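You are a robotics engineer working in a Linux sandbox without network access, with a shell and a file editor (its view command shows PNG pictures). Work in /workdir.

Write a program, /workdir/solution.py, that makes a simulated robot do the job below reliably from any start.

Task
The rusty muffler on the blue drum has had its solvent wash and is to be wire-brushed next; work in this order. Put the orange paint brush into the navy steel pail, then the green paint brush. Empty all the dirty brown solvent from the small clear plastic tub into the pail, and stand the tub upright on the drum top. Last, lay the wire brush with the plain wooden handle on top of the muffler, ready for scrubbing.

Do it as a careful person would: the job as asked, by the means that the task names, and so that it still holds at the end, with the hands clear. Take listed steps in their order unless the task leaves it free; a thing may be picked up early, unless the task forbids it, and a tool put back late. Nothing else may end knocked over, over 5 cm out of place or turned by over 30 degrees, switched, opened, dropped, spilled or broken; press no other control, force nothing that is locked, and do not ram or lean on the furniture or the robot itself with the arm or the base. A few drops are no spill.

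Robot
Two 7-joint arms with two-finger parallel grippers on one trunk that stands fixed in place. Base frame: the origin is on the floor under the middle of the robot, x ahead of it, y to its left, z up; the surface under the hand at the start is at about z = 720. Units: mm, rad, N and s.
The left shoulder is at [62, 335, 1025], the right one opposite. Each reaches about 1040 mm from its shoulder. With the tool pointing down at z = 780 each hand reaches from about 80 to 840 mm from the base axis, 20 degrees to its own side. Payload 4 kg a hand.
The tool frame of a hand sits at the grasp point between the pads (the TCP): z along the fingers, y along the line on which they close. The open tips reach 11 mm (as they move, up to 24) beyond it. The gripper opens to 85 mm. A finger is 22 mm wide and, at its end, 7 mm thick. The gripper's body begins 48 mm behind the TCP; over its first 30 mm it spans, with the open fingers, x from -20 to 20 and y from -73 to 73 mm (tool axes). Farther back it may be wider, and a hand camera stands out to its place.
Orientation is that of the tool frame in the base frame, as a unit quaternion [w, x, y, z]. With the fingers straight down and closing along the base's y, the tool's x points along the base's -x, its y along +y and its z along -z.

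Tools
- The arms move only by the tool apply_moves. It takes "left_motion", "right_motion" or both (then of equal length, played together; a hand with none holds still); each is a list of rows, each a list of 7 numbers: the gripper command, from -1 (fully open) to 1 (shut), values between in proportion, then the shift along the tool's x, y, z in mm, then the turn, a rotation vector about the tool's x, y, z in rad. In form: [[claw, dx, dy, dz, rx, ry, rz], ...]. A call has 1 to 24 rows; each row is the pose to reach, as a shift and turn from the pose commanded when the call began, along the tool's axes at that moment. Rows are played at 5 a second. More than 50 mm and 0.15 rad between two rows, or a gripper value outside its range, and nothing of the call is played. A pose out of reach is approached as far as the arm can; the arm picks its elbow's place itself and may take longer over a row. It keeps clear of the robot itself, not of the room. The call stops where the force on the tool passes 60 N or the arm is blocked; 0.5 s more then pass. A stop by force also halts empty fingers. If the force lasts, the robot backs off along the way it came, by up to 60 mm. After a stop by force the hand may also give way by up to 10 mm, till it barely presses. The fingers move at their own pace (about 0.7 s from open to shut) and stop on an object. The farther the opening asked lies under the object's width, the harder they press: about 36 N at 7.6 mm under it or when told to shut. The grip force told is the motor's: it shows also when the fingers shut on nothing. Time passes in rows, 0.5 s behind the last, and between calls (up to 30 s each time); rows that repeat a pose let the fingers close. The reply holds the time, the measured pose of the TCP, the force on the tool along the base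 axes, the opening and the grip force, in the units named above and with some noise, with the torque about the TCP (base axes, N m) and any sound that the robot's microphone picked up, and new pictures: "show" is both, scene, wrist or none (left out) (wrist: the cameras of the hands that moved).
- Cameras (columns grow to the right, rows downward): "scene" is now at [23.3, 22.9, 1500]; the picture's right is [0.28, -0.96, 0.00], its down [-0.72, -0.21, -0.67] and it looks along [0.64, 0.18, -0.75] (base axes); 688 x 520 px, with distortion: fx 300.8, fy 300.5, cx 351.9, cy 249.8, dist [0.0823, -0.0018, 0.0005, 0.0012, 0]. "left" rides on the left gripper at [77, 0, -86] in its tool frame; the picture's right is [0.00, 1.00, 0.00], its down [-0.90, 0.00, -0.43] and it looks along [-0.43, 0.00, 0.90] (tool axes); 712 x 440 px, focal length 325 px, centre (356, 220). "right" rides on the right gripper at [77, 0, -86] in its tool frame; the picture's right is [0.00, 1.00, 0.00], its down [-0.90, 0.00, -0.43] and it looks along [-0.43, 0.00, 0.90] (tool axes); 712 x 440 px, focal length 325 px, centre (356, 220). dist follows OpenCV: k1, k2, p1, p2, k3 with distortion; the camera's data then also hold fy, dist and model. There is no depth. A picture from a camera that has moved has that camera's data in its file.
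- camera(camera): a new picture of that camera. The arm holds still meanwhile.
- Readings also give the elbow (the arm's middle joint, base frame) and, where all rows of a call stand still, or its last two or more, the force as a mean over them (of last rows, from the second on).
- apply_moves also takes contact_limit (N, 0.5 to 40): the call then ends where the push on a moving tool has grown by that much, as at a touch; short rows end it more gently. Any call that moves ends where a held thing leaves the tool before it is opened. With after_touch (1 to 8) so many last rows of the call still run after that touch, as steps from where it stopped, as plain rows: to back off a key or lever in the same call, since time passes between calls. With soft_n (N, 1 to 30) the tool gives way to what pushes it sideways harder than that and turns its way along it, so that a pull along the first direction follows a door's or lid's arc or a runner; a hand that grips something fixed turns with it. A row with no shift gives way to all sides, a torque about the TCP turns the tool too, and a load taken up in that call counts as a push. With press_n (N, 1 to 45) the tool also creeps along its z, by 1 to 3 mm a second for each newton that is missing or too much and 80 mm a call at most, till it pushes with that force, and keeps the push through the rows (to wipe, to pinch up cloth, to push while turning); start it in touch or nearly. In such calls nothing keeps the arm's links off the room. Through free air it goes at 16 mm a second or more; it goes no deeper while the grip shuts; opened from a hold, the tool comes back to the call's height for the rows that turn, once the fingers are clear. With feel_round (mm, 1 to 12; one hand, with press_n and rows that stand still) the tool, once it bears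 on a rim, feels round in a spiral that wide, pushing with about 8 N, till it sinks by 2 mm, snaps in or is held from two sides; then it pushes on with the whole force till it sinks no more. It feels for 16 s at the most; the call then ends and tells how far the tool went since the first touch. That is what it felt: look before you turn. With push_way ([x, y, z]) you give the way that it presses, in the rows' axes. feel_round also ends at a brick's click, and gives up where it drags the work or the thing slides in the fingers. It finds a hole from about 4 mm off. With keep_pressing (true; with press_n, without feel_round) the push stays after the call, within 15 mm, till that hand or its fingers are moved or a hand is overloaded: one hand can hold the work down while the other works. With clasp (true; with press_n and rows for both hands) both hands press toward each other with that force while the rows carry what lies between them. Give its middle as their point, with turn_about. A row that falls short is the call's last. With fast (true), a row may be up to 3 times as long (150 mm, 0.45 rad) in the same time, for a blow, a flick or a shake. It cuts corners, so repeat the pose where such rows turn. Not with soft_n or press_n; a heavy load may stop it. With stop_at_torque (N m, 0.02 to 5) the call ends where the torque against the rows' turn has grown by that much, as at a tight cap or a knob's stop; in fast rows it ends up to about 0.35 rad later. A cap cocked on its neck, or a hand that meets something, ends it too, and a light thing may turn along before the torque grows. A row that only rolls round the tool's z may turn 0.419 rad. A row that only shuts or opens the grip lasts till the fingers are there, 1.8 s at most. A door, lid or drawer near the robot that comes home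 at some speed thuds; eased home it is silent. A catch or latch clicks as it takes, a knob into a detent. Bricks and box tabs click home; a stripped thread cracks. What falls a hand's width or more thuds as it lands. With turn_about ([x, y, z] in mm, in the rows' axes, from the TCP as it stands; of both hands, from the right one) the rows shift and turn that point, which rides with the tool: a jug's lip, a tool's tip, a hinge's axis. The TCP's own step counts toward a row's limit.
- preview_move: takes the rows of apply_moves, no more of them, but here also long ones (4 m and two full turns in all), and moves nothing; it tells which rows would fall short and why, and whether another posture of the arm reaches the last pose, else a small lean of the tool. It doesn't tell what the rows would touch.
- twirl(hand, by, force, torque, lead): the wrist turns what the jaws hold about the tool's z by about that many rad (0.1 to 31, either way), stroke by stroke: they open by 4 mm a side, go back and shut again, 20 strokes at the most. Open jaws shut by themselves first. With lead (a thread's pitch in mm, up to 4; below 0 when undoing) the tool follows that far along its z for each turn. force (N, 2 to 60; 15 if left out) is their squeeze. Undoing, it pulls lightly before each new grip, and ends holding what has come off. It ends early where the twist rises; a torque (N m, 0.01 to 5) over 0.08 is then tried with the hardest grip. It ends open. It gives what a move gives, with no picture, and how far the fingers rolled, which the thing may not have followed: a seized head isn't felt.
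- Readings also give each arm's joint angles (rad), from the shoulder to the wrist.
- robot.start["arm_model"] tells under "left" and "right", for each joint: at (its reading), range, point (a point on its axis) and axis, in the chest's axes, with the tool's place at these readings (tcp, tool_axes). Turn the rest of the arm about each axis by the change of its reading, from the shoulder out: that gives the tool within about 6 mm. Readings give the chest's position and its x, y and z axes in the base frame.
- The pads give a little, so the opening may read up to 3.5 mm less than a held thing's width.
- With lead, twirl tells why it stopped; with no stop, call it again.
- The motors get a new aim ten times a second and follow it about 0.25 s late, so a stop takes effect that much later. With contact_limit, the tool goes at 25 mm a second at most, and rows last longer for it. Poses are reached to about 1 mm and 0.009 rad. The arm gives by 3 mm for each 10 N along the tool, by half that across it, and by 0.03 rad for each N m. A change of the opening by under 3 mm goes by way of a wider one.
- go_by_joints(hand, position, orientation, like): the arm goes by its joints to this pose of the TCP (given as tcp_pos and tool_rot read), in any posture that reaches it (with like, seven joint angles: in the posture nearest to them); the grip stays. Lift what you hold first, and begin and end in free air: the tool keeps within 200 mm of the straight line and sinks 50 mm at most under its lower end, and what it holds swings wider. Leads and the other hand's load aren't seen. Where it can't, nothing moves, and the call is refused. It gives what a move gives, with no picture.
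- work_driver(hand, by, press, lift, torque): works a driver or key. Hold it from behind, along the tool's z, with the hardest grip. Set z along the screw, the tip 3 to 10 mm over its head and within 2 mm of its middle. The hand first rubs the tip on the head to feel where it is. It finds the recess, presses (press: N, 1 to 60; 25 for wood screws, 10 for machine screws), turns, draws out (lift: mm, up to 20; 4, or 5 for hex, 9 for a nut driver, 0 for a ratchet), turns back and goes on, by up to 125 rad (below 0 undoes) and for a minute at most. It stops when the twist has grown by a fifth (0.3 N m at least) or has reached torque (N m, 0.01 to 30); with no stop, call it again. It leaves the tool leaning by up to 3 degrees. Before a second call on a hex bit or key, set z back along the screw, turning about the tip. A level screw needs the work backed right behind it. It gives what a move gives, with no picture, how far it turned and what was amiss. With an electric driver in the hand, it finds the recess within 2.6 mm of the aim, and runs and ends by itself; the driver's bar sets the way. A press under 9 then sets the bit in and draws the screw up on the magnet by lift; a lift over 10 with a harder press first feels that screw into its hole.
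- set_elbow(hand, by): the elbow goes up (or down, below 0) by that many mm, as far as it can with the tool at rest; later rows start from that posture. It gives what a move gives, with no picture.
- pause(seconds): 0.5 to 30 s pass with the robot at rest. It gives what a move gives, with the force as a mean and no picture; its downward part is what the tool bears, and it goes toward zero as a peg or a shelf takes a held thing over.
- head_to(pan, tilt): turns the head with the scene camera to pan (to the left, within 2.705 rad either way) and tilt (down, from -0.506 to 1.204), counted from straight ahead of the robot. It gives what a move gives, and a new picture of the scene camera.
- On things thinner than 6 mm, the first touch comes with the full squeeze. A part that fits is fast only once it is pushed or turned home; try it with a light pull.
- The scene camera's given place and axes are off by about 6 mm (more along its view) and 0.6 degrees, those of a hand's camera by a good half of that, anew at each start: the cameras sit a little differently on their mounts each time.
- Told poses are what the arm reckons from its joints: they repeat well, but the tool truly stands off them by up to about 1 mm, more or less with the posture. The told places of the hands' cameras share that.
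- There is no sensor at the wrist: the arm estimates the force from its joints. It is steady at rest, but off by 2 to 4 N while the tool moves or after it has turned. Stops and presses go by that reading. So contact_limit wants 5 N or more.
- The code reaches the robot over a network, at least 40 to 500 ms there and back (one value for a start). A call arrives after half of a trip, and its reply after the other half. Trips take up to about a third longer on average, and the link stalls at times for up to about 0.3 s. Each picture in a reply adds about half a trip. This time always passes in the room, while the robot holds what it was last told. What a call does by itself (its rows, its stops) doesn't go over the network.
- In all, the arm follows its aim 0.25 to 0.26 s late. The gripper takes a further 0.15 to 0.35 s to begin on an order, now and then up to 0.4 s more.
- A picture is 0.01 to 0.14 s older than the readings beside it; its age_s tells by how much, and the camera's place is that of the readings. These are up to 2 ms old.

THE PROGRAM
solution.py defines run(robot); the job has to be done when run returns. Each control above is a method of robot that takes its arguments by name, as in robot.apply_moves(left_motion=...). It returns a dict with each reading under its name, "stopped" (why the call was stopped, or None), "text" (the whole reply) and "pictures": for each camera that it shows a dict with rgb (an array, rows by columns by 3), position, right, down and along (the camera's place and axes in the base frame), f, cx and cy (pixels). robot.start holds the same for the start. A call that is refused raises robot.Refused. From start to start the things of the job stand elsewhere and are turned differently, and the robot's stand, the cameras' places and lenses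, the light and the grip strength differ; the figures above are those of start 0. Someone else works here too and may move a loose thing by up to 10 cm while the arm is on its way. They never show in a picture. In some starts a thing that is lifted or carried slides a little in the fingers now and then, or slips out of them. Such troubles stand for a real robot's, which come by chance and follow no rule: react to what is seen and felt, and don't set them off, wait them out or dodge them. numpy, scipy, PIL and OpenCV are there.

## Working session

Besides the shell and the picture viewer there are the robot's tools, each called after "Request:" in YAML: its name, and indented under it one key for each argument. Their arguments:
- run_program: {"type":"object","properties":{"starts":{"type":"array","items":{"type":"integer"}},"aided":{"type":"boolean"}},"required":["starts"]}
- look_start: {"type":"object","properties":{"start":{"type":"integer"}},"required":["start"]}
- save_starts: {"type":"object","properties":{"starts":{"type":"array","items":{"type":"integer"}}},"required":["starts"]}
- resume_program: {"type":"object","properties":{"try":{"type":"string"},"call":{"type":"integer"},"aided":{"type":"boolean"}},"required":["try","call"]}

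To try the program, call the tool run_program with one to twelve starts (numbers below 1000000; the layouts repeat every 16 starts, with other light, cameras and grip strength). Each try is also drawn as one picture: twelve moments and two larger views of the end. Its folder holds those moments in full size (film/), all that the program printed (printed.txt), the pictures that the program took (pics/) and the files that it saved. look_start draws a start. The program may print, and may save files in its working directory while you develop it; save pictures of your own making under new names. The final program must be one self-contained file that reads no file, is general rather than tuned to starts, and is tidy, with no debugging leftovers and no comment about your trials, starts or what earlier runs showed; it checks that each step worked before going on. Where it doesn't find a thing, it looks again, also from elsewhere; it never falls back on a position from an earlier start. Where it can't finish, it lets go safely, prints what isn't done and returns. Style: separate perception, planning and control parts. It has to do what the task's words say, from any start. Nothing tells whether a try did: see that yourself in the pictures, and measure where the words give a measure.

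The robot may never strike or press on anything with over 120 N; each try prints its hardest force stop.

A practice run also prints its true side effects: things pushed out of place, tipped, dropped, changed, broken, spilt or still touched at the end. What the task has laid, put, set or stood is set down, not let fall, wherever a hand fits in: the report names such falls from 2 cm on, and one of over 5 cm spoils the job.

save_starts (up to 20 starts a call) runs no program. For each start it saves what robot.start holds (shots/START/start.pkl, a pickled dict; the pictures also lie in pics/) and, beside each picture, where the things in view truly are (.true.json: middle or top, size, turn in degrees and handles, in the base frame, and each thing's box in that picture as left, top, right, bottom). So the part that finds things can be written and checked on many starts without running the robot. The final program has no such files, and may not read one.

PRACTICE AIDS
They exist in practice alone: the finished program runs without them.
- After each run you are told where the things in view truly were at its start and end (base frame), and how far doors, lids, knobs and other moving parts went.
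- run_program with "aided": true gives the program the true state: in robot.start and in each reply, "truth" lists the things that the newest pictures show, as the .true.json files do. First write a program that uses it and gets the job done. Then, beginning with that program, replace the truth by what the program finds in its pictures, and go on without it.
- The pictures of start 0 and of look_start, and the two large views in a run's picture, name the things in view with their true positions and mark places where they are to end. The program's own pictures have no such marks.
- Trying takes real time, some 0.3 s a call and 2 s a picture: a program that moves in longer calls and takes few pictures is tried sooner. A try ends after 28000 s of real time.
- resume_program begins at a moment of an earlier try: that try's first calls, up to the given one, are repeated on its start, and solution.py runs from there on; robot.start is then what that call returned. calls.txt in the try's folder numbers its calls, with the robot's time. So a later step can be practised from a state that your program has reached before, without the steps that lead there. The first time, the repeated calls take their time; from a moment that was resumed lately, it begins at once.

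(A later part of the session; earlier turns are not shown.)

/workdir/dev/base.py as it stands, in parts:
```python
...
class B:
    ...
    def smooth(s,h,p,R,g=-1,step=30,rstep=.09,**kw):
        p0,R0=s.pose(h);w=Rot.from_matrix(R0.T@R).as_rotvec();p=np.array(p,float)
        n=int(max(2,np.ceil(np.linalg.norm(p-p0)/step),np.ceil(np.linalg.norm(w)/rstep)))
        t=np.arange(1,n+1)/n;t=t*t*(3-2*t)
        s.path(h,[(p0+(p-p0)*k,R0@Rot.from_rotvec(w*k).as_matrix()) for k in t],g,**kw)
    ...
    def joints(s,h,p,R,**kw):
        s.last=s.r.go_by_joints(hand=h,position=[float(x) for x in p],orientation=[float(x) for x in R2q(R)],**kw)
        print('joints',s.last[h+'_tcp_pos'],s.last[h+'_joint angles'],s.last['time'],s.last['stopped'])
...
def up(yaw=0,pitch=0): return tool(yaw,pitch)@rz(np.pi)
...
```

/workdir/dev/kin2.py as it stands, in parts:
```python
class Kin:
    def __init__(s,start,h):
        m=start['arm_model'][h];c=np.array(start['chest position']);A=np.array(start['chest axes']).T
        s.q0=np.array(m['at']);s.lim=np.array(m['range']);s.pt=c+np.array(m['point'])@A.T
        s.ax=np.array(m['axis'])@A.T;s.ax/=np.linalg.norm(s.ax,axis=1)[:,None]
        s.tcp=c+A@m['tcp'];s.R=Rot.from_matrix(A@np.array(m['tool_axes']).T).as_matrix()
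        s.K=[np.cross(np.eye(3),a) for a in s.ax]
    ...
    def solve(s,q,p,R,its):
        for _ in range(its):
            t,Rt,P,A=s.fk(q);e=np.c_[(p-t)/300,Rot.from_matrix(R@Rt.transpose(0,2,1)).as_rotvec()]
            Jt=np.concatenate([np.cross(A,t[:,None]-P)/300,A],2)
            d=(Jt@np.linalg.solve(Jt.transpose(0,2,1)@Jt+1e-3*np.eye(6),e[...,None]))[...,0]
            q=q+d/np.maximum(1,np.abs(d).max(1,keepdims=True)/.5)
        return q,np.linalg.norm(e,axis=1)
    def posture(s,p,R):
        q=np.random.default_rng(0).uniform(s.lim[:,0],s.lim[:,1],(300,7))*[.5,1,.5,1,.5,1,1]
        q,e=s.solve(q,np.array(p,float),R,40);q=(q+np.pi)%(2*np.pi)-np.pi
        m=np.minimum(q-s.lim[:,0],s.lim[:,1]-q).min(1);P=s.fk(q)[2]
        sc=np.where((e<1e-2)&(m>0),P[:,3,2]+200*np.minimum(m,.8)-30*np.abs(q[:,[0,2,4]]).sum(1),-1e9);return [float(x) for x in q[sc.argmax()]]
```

View /workdir/dev/a.png

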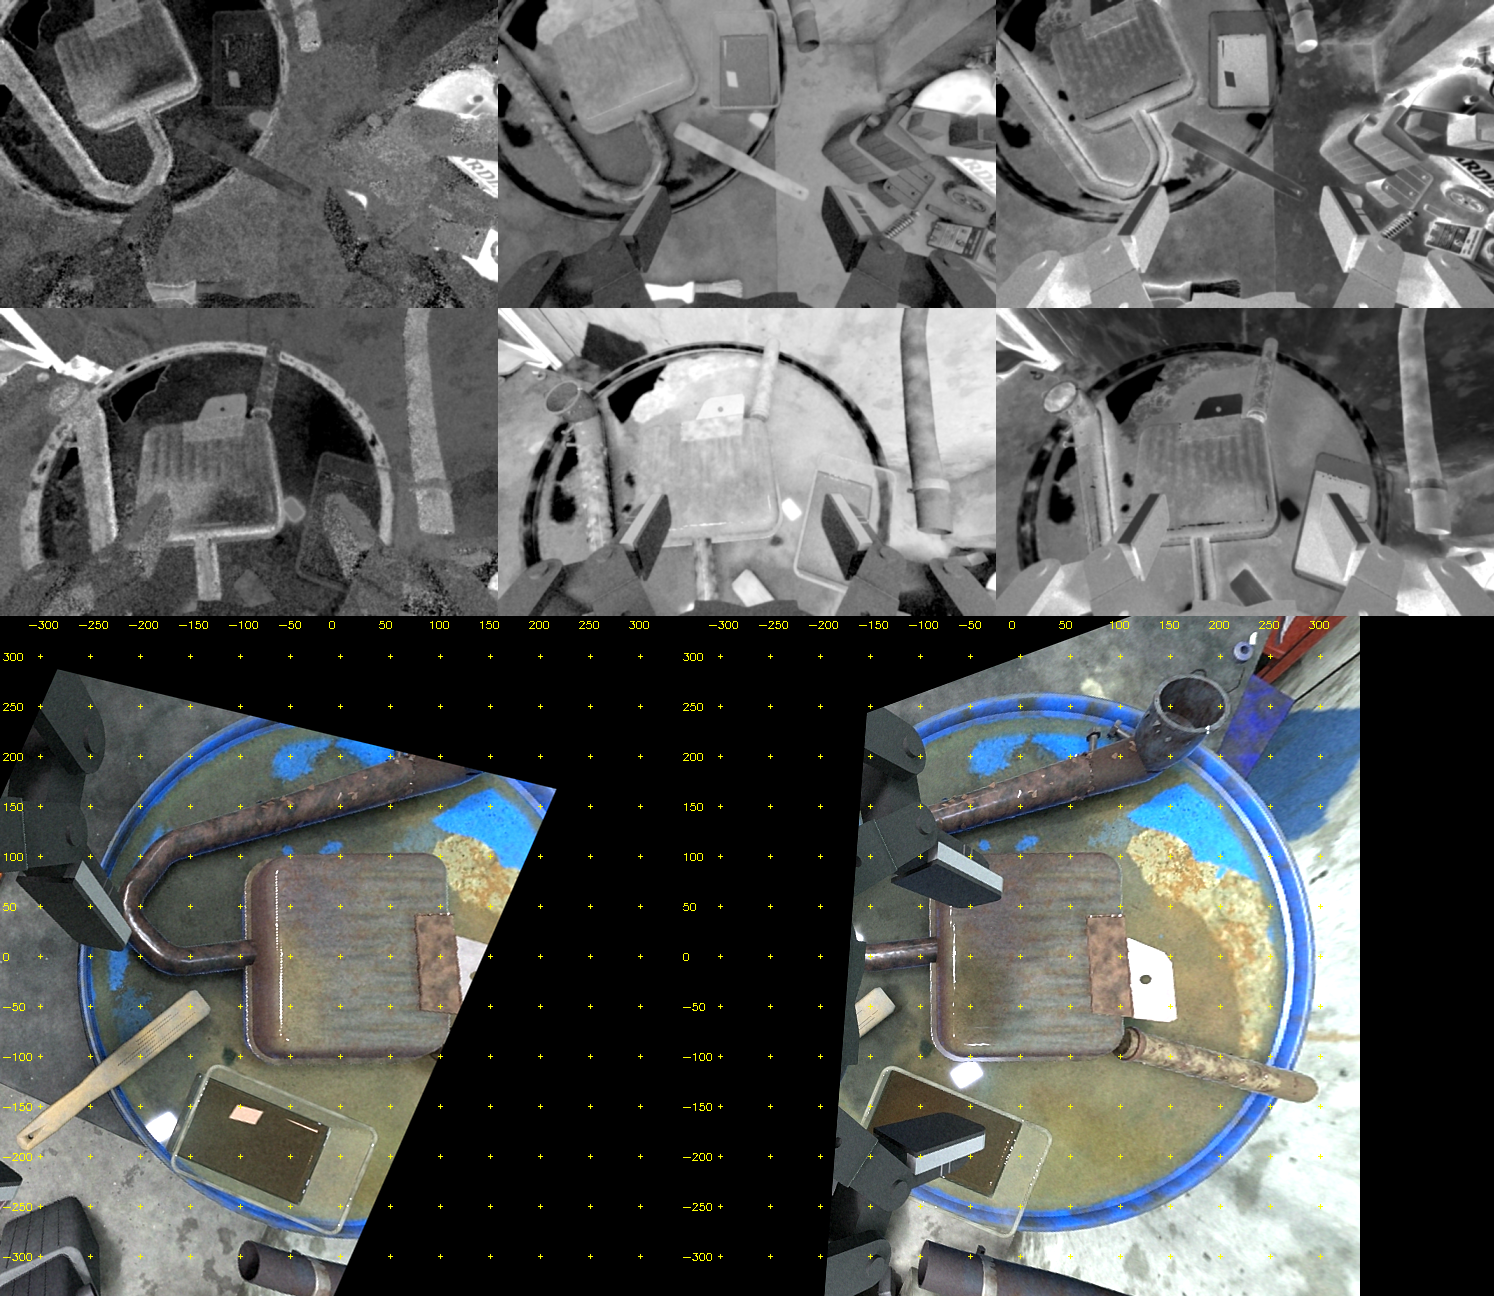

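```bash
cd /workdir && mkdir -p src && cat > src/1_geometry.py <<'E'
"""Puts the paint brushes into the pail, empties the tub into it and lays the wire brush on the muffler.

Lengths are in mm and angles in degrees (joint angles in rad). A pose is a 4 x 4 matrix in the
base frame, and a grasp is the tool's pose in the frame of the thing that it holds.
"""
from dataclasses import dataclass, field
from itertools import combinations, product

import cv2
import numpy as np
from scipy.ndimage import map_coordinates
from scipy.optimize import least_squares
from scipy.spatial.transform import Rotation


class Failure(Exception):
    """A step can't be finished."""


class Setback(Failure):
    """An attempt went wrong, and another one may work."""


class Slipped(Setback):
    """The held thing has left the fingers."""


# ======================================================================================
# Geometry
# ======================================================================================

def shift(x=0.0, y=0.0, z=0.0):
    pose = np.eye(4)
    pose[:3, 3] = x, y, z
    return pose


def turn(x=0.0, y=0.0, z=0.0):
    """The pose that turns by the rotation vector (x, y, z)."""
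    pose = np.eye(4)
    pose[:3, :3] = cv2.Rodrigues(np.radians([x, y, z]))[0]
    return pose


def inverse(pose):
    return np.linalg.inv(pose)


def carry(pose, points):
    """Takes points (n, 3) out of the frame of a pose, or of each of a stack of poses."""
    return np.asarray(points, float) @ np.swapaxes(pose[..., :3, :3], -1, -2) + pose[..., None, :3, 3]


def bearing(vector):
    return np.degrees(np.arctan2(vector[1], vector[0]))


def yaw_of(pose):
    return bearing(pose[:, 0])


def wrapped(angle, period=360.0):
    return (angle + period / 2) % period - period / 2


def apart(a, b):
    """The distance and the angle between two poses, or two stacks of poses."""
    cosine = (np.sum(a[..., :3, :3] * b[..., :3, :3], axis=(-1, -2)) - 1) / 2
    return np.linalg.norm(a[..., :3, 3] - b[..., :3, 3], axis=-1), np.degrees(np.arccos(np.clip(cosine, -1, 1)))


def close_to(a, b, distance, angle):
    gap, twist = apart(a, b)
    return gap <= distance and twist <= angle


def blend(a, b, share):
    """The pose, or stack of poses, that lies this share of the straight way from a to b."""
    twist = Rotation.from_matrix(np.swapaxes(a[..., :3, :3], -1, -2) @ b[..., :3, :3]).as_rotvec()
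    pose = a + share * (b - a)
    pose[..., :3, :3] = a[..., :3, :3] @ Rotation.from_rotvec(share * twist).as_matrix()
    return pose


def at_height(pose, z):
    return shift(z=z - pose[2, 3]) @ pose


def circle(radius, count=48):
    angles = np.linspace(0, 2 * np.pi, count, endpoint=False)
    return np.c_[radius * np.cos(angles), radius * np.sin(angles), np.zeros(count)]


def rectangle(half_x, half_y, z=0.0):
    return np.array([[half_x, -half_y, z], [half_x, half_y, z], [-half_x, half_y, z], [-half_x, -half_y, z]])


# ======================================================================================
# The things and the hand
# ======================================================================================

BENCH_Z = 720.0                 # the drum's top is level with the bench
BENCH_AREA = (200, 720, -380, 680)
DRUM_AREA = (550, 1250, -400, 500)

# The frames of the pail and of the drum lie in the middle of their rims.
PAIL_RIM_Z, PAIL_FLOOR_Z = 868.0, 724.0
PAIL_INNER, PAIL_OUTER = 91.0, 98.0
DRUM_RIM_Z = 733.0
DRUM_INNER, DRUM_OUTER = 277.0, 293.0

# The tub's frame lies in the middle of its foot, with x along its length.
TUB_FOOT, TUB_RIM = (76.0, 45.0), (82.5, 51.0)
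TUB_RIM_Z, SOLVENT_DEPTH, TUB_TAPER = 56.5, 8.0, 7.0

# The muffler's frame lies in the middle of its box, with x away from the bent pipe.
MUFFLER_HALF = (93.0, 103.0, 34.5)
MUFFLER_PIPE = np.array([[-100, 3, 12], [-160, -3, 12], [-190, 12, 12], [-204, 45, 13],
                         [-198, 80, 14], [-170, 110, 15], [-50, 147, 18], [100, 194, 20]], float)  # x, y, radius

# The wire brush's frame lies under its middle, with x toward its head.
WIRE_HEIGHT = 35.0
WIRE_PROFILE = ((-116, 9), (-108, 11.5), (-70, 12.5), (-35, 10.5), (0, 14.5), (110, 14.5), (116, 11))


@dataclass(frozen=True)
class PaintBrush:
    """Its frame lies in the middle of the handle's neck, with x toward the bristles."""
    name: str
    profile: tuple              # (x, half width) along the coloured handle
    foot: float                 # x of the bristles' end

    def spheres(self):
        xs, widths = np.array(self.profile).T
        x = np.linspace(xs[0] + 8, self.foot - widths[-1] / 2, 14)
        return np.c_[x, 0 * x, 0 * x, np.interp(x, xs, widths)]


BRUSH_HALF_THICKNESS = 6.0
ORANGE = PaintBrush("orange paint brush", ((-78, 2), (-72, 7), (-58, 11), (-42, 12), (-10, 8), (12, 8), (22, 14),
                                           (31, 15)), 107.0)
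GREEN = PaintBrush("green paint brush", ((-113, 3), (-105, 8), (-85, 12.5), (-55, 14), (-5, 9.5), (18, 9.5),
                                         (38, 22), (50, 23)), 127.0)

PINCH_DEPTH = 23.5              # how far the nearly shut fingers reach beyond the TCP
CAMERA_MOUNT = shift(77, 0, -86) @ turn(y=-25.5) @ turn(z=90)


def finger_reach(opening):
    return float(np.interp(opening, (0, 30, 50, 70, 85), (24, 23, 20.5, 16, 11)))


def hand_spheres(opening):
    """Spheres (x, y, z, radius) that cover the fingers, the camera and the wrist, in the tool frame."""
    half = opening / 2
    side = np.array([[0, half + 2, finger_reach(opening) - 11, 12], [0, half + 5, -10, 13], [0, half + 10, -32, 19],
                     [0, half / 2 + 30, -55, 22], [0, 42, -80, 25], [55, 22, -165, 32]])
    middle = [[0, 0, -75, 30], [0, 0, -110, 42], [80, 0, -95, 26]] + [[0, 0, -z, 48] for z in (160, 210, 260, 310)]
    return np.vstack([side, side * [1, -1, 1, 1], middle])


E
cat > src/2_perception.py <<'E'
# ======================================================================================
# Perception
# ======================================================================================

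class View:
    """A picture with its camera. Give a hand's opening, and its fingers are masked out."""

    def __init__(self, picture, correction=np.eye(4), opening=None):
        self.told = np.eye(4)
        self.told[:3] = np.array([picture[key] for key in ("right", "down", "along", "position")], float).T
        self.pose = self.told @ correction
        self.focal = np.array([picture["f"], picture.get("fy", picture["f"])])
        self.centre = np.array([picture["cx"], picture["cy"]])
        self.distortion = picture.get("dist", np.zeros(5))
        self.rgb = np.asarray(picture["rgb"], np.uint8)
        self.logs = np.log(cv2.GaussianBlur(self.rgb.astype(np.float32), (0, 0), 0.8) + 10)
        self.free = np.ones(self.rgb.shape[:2], np.uint8)
        if opening is not None:
            self._mask_fingers(opening)

    def _mask_fingers(self, opening):
        half, reach = opening / 2, finger_reach(opening)
        boxes = [((-11, 11), (half, half + 8), (reach - 38, reach)),
                 ((-19, 19), (half, half + 24), (-48, reach - 38)),
                 ((-20, 20), (half, 73), (-75, reach - 58)),
                 ((-20, 20), (0, 73), (-75, -50))]
        tool = self.pose @ inverse(CAMERA_MOUNT)
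        for box, side in product(boxes, (1, -1)):
            corners = self.pixels(carry(tool, np.array(list(product(*box))) * [1, side, 1]))
            cv2.fillConvexPoly(self.free, cv2.convexHull(corners.astype(np.int32)), 0)
        self.free = cv2.erode(self.free, np.ones((21, 21), np.uint8))

    def pixels(self, points):
        local = (points - self.pose[:3, 3]) @ self.pose[:3, :3]
        x, y = np.moveaxis(np.clip(local[..., :2] / np.maximum(local[..., 2:], 1e-6), -3, 3), -1, 0)
        k1, k2, p1, p2, k3 = self.distortion
        r = x * x + y * y
        radial = 1 + r * (k1 + r * (k2 + r * k3))
        bent = [x * radial + 2 * p1 * x * y + p2 * (r + 2 * x * x), y * radial + 2 * p2 * x * y + p1 * (r + 2 * y * y)]
        return np.stack(bent, -1) * self.focal + self.centre

    def shade(self, colour):
        """How much each pixel has of a colour, which is a function of log red, green and blue."""
        return np.where(self.free > 0, colour(*np.moveaxis(self.logs, -1, 0)), np.nan)

    def sample(self, image, points):
        """The image's values where these points show; NaN where they are out of sight."""
        return map_coordinates(image, np.moveaxis(self.pixels(points), -1, 0)[::-1], order=1, cval=np.nan)

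    def pixel_size(self, point):
        return np.linalg.norm(point - self.pose[:3, 3]) / self.focal[0]


def edges(corners, spacing, closed=True):
    """Points and normals (n, 6) along a line of corners; the thing's colour lies to its left."""
    corners = np.asarray(corners, float)
    found = []
    for a, b in zip(corners, np.roll(corners, -1, 0) if closed else corners[1:]):
        length = np.linalg.norm((b - a)[:2])
        count = max(1, round(length / spacing))
        normal = np.array([b[1] - a[1], a[0] - b[0], 0]) / length
        found += [np.r_[a + (b - a) * (k + 0.5) / count, normal] for k in range(count)]
    return np.array(found)


def profile_edges(profile, z, spacing):
    return edges([(x, -w, z) for x, w in profile] + [(x, w, z) for x, w in profile[::-1]], spacing)


def band_edges(inner, outer, spacing):
    return np.vstack([edges(outer, spacing), edges(inner[::-1], spacing)])


def muffler_edges():
    line = MUFFLER_PIPE * [1, 1, 0]
    right = np.cross(np.gradient(line, axis=0), [0, 0, 1])
    right *= MUFFLER_PIPE[:, 2:] / np.linalg.norm(right, axis=1, keepdims=True)
    return np.vstack([edges(rectangle(*MUFFLER_HALF[:2]), 14), edges(line + right, 18, closed=False),
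                      edges((line - right)[::-1], 18, closed=False)])


@dataclass(frozen=True, eq=False)
class Outline:
    """How a thing is known: by edges across which a colour drops."""
    name: str
    edges: np.ndarray
    colour: object
    contrast: float             # the least drop that counts as an edge
    depth: float                # how far to either side of an edge the colour is taken
    z: float                    # the height of its frame as it stands
    area: tuple                 # where to search: x from, x to, y from, y to
    period: float = 360.0       # it looks the same after this turn; 0 if it is round
    slack: float = 1.5          # how far an edge may lie off the outline
    enough: float = 0.7         # the share of the edges in sight that has to be there


OUTLINES = {
    ORANGE: Outline(ORANGE.name, profile_edges(ORANGE.profile, 2, 4),
                    lambda r, g, b: np.clip(np.minimum(r - g, 3 * (g - b)), 0.15, 0.6),
                    0.12, 3.5, BENCH_Z + BRUSH_HALF_THICKNESS, BENCH_AREA),
    GREEN: Outline(GREEN.name, profile_edges(GREEN.profile, 2, 5),
                   lambda r, g, b: np.clip(g - np.maximum(r, b), 0.15, 0.6),
                   0.12, 3.5, BENCH_Z + BRUSH_HALF_THICKNESS, BENCH_AREA),
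}
PAIL = Outline("pail", band_edges(circle(PAIL_INNER), circle(PAIL_OUTER), 20), lambda r, g, b: 1.5 * r - b,
               0.12, 3.0, PAIL_RIM_Z, BENCH_AREA, period=0)
DRUM = Outline("drum", band_edges(circle(DRUM_INNER), circle(DRUM_OUTER), 50), lambda r, g, b: b - r,
               0.12, 6.0, DRUM_RIM_Z, DRUM_AREA, period=0, slack=5, enough=0.5)
SOLVENT = Outline("tub of solvent", edges(rectangle(*TUB_FOOT, SOLVENT_DEPTH), 6), lambda r, g, b: 0.5 * r - g - b,
                  0.12, 3.5, BENCH_Z, DRUM_AREA, period=180, slack=2)
TUB = Outline("tub", band_edges(rectangle(*np.subtract(TUB_RIM, 2), TUB_RIM_Z),
                                rectangle(*np.add(TUB_RIM, 2), TUB_RIM_Z), 8),
              lambda r, g, b: (r + g + b) / 3, 0.03, 2.0, BENCH_Z, DRUM_AREA, period=180, enough=0.45)
WIRE_BRUSH = Outline("wire brush", profile_edges(WIRE_PROFILE, WIRE_HEIGHT - 3, 6),
                     lambda r, g, b: 3 * r - 1.2 * g - b, 0.08, 4.0, BENCH_Z, DRUM_AREA, slack=2.5)
MUFFLER = Outline("muffler", muffler_edges(), lambda r, g, b: r + b - 2 * g,
                  0.05, 8.0, BENCH_Z + MUFFLER_HALF[2], DRUM_AREA, slack=8, enough=0.6)

ON_A_SURFACE = (0, 1, 5)        # the ways in which a thing can move: shifts 0 to 2, turns 3 to 5
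SEARCH_CELL = 3.0


def search(view, outline, area, z):
    """The few level poses at which the outline matches the picture best."""
    points, normals = outline.edges[:, :3], outline.edges[:, 3:]
    size = np.linalg.norm(points[:, :2], axis=1).max()
    depth = max(outline.depth, SEARCH_CELL)
    border = int((size + depth) / SEARCH_CELL) + 2
    xs, ys = (low + SEARCH_CELL * np.arange(-border, (high - low) // SEARCH_CELL + border)
              for low, high in (area[:2], area[2:]))
    plane = np.stack(np.broadcast_arrays(xs[:, None], ys[None], z + points[:, 2].mean()), -1)
    top = view.sample(view.shade(outline.colour), plane).astype(np.float32) / (2 * outline.contrast)
    rows, columns = len(xs) - 2 * border, len(ys) - 2 * border
    peaks = []
    for yaw in np.arange(0, outline.period or 1, np.degrees(2.5 * depth / size)):
        cells = [np.rint(carry(turn(z=yaw), points + side * depth * normals)[:, :2] / SEARCH_CELL).astype(int) + border
                 for side in (-1, 1)]
        score = np.zeros((rows, columns), np.float32)
        for (i, j), (k, m) in zip(*cells):
            drop = top[i:i + rows, j:j + columns] - top[k:k + rows, m:m + columns]
            score += np.clip(cv2.patchNaNs(drop, 0), -1, 1)
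        i, j = np.unravel_index(score.argmax(), score.shape)
        peaks.append((score[i, j], shift(xs[i + border], ys[j + border], z) @ turn(z=yaw)))
    best = []
    for _, pose in sorted(peaks, key=lambda peak: -peak[0]):
        if not any(close_to(pose, other, 20, 20) for other in best):
            best.append(pose)
    return best[:3]


def fit(view, outline, pose, ways=ON_A_SURFACE, reach=8.0):
    """Draws the outline onto the picture's edges.

    Gives its pose, the share of its edges that are in sight and the share that are there.
    """
    image = view.shade(outline.colour)
    points, normals = outline.edges[:, :3], outline.edges[:, 3:]
    tangents = np.cross([0, 0, 1], normals)
    slack = outline.slack + 0.5 * view.pixel_size(pose[:3, 3])
    stride = outline.depth / 8
    kernel = np.sin(np.linspace(-np.pi, np.pi, 25))
    kernel /= np.abs(kernel).sum() / 2
    for span in (slack + reach, slack + reach, slack + reach / 2, 2 * slack, 2 * slack):
        count = int(span / stride) + 1
        offsets = stride * np.arange(-count - 12, count + 13)
        across = view.sample(image, carry(pose, points[:, None] + offsets[:, None] * normals[:, None]))
        drops = -np.lib.stride_tricks.sliding_window_view(across, len(kernel), axis=1) @ kernel
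        in_sight = np.isfinite(drops[:, count])
        drops = np.nan_to_num(drops, nan=-1.0)
        miss = stride * (drops.argmax(1) - count)
        strong = in_sight & (drops.max(1) > outline.contrast)
        sheets = np.cross(tangents, points - carry(inverse(pose), view.pose[None, :3, 3]))
        sheets /= np.linalg.norm(sheets, axis=1, keepdims=True)
        errors = miss * np.sum(sheets * normals, axis=1)
        slopes = np.c_[sheets, np.radians(np.cross(points, sheets))][:, ways]
        step = np.zeros(6)
        for scale in (span, span / 2, span / 4, slack / 2):
            weighted = slopes.T * strong / (1 + ((errors - slopes @ step[list(ways)]) / scale) ** 2)
            step[list(ways)] = np.linalg.solve(weighted @ slopes + 0.3 * np.eye(len(ways)), weighted @ errors)
        pose = pose @ shift(*step[:3]) @ turn(*step[3:])
    return pose, in_sight.mean(), np.mean(strong & (np.abs(miss) <= slack))


def locate(view, outline, guess=None, least_in_sight=0.35):
    """The pose of a thing that stands level, or None. It is tried at the guess first."""
    def best_of(poses):
        fits = [fit(view, outline, pose) for pose in poses]
        good = [(there, pose) for pose, in_sight, there in fits
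                if in_sight >= least_in_sight and there >= outline.enough * in_sight]
        return max(good, key=lambda item: item[0])[1] if good else None

    if guess is None:
        return best_of(search(view, outline, outline.area, outline.z))
    pose = best_of([guess])
    if pose is None:
        x, y, z = guess[:3, 3]
        pose = best_of(search(view, outline, (x - 150, x + 150, y - 150, y + 150), z))
    if pose is not None and outline.period == 180 and abs(wrapped(yaw_of(pose) - yaw_of(guess))) > 90:
        pose = pose @ turn(z=180)
    return pose


def shows_in_pail(view, brush, pail):
    """Whether a good patch of the handle's colour shows within the pail's rim."""
    mouth = np.zeros_like(view.free)
    cv2.fillPoly(mouth, [view.pixels(carry(pail, circle(PAIL_INNER - 3))).astype(np.int32)], 1)
    coloured = np.nan_to_num(view.shade(OUTLINES[brush].colour)) > 0.35
    return np.sum(coloured & (mouth > 0)) * view.pixel_size(pail[:3, 3]) ** 2 > 120


def matched_rays(views):
    """For spots that show in two views: the told poses of both cameras and the rays in their own axes."""
    sift, matcher = cv2.SIFT_create(1200, contrastThreshold=0.015), cv2.BFMatcher()
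    spots = [sift.detectAndCompute(cv2.cvtColor(view.rgb, cv2.COLOR_RGB2GRAY), view.free) for view in views]
    poses, rays = [], []
    for (a, (keys_a, marks_a)), (b, (keys_b, marks_b)) in combinations(zip(views, spots), 2):
        if min(len(keys_a), len(keys_b)) < 2:
            continue
        for first, second in matcher.knnMatch(marks_a, marks_b, k=2):
            if first.distance < 0.8 * second.distance:
                poses.append([a.told, b.told])
                rays.append([np.r_[(keys_a[first.queryIdx].pt - a.centre) / a.focal, 1],
                             np.r_[(keys_b[first.trainIdx].pt - b.centre) / b.focal, 1]])
    return np.reshape(poses, (-1, 2, 4, 4)), np.reshape(rays, (-1, 2, 3))


def mount_correction(views):
    """How a hand's camera sits off its told pose.

    Rays to the same spot have to meet, and those to spots on the bench have to meet at its height.
    """
    def misses(change, poses, rays):
        cameras = poses @ shift(*change[:3]) @ turn(*change[3:])
        a, b = np.einsum("nkij,nkj->kni", cameras[..., :3, :3], rays)
        baseline = cameras[:, 1, :3, 3] - cameras[:, 0, :3, 3]
        normal = np.cross(a, b)
        sine = np.linalg.norm(normal, axis=1) + 1e-9
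        depth = np.maximum(np.sum(np.cross(baseline, b) * normal, axis=1) / sine ** 2, 100)
        gap = np.sum(baseline * normal, axis=1) / sine
        height = cameras[:, 0, 2, 3] + depth * a[:, 2] - BENCH_Z
        return np.array([gap, height * sine]) * views[0].focal[0] / depth

    poses, rays = matched_rays(views)
    usual = np.array([4, 4, 4, 0.4, 0.4, 0.4])
    change = np.zeros(6)
    for gap_limit, height_limit in ((15, 0), (3, 6), (1.5, 2)):
        gaps, heights = np.abs(misses(change, poses, rays))
        used = np.array([gaps < gap_limit, (gaps < gap_limit) & (heights < height_limit)])
        if used[0].sum() < 25:
            return None
        change = least_squares(lambda c: np.r_[misses(c, poses, rays)[used], 0.5 * c / usual], change,
                               x_scale=usual, loss="soft_l1", f_scale=0.5).x
    return shift(*change[:3]) @ turn(*change[3:])


E
cat dev/base.py dev/kin2.py > solution.py; cat >> solution.py <<'E'
def run(robot):
    b=B(robot);K={h:Kin(robot.start,h) for h in('left','right')}
    def J(h,p,R): b.joints(h,p,R,like=K[h].posture(p,R))
    def pic(h): robot.camera(camera=h)
    h='left'
    J(h,[450,300,1060],tool(-30,0));pic(h)
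    b.smooth(h,[550,400,1020],tool(-100,0));pic(h)
    b.smooth(h,[560,330,1040],up(10,25));pic(h)
    b.smooth(h,[400,620,1150],tool(-90,10));pic(h)
    h='right'
    J(h,[450,-60,1000],tool(30,0));pic(h)
    b.smooth(h,[520,-100,960],tool(100,0));pic(h)
    b.smooth(h,[520,0,1000],up(0,25));pic(h)
    b.smooth(h,[720,-60,1020],up(15,38));pic(h)
    b.smooth(h,[720,-160,900],up(50,30));pic(h)
    b.smooth(h,[850,-150,900],up(0,45));pic(h)
E
```

```text
(no output)
```

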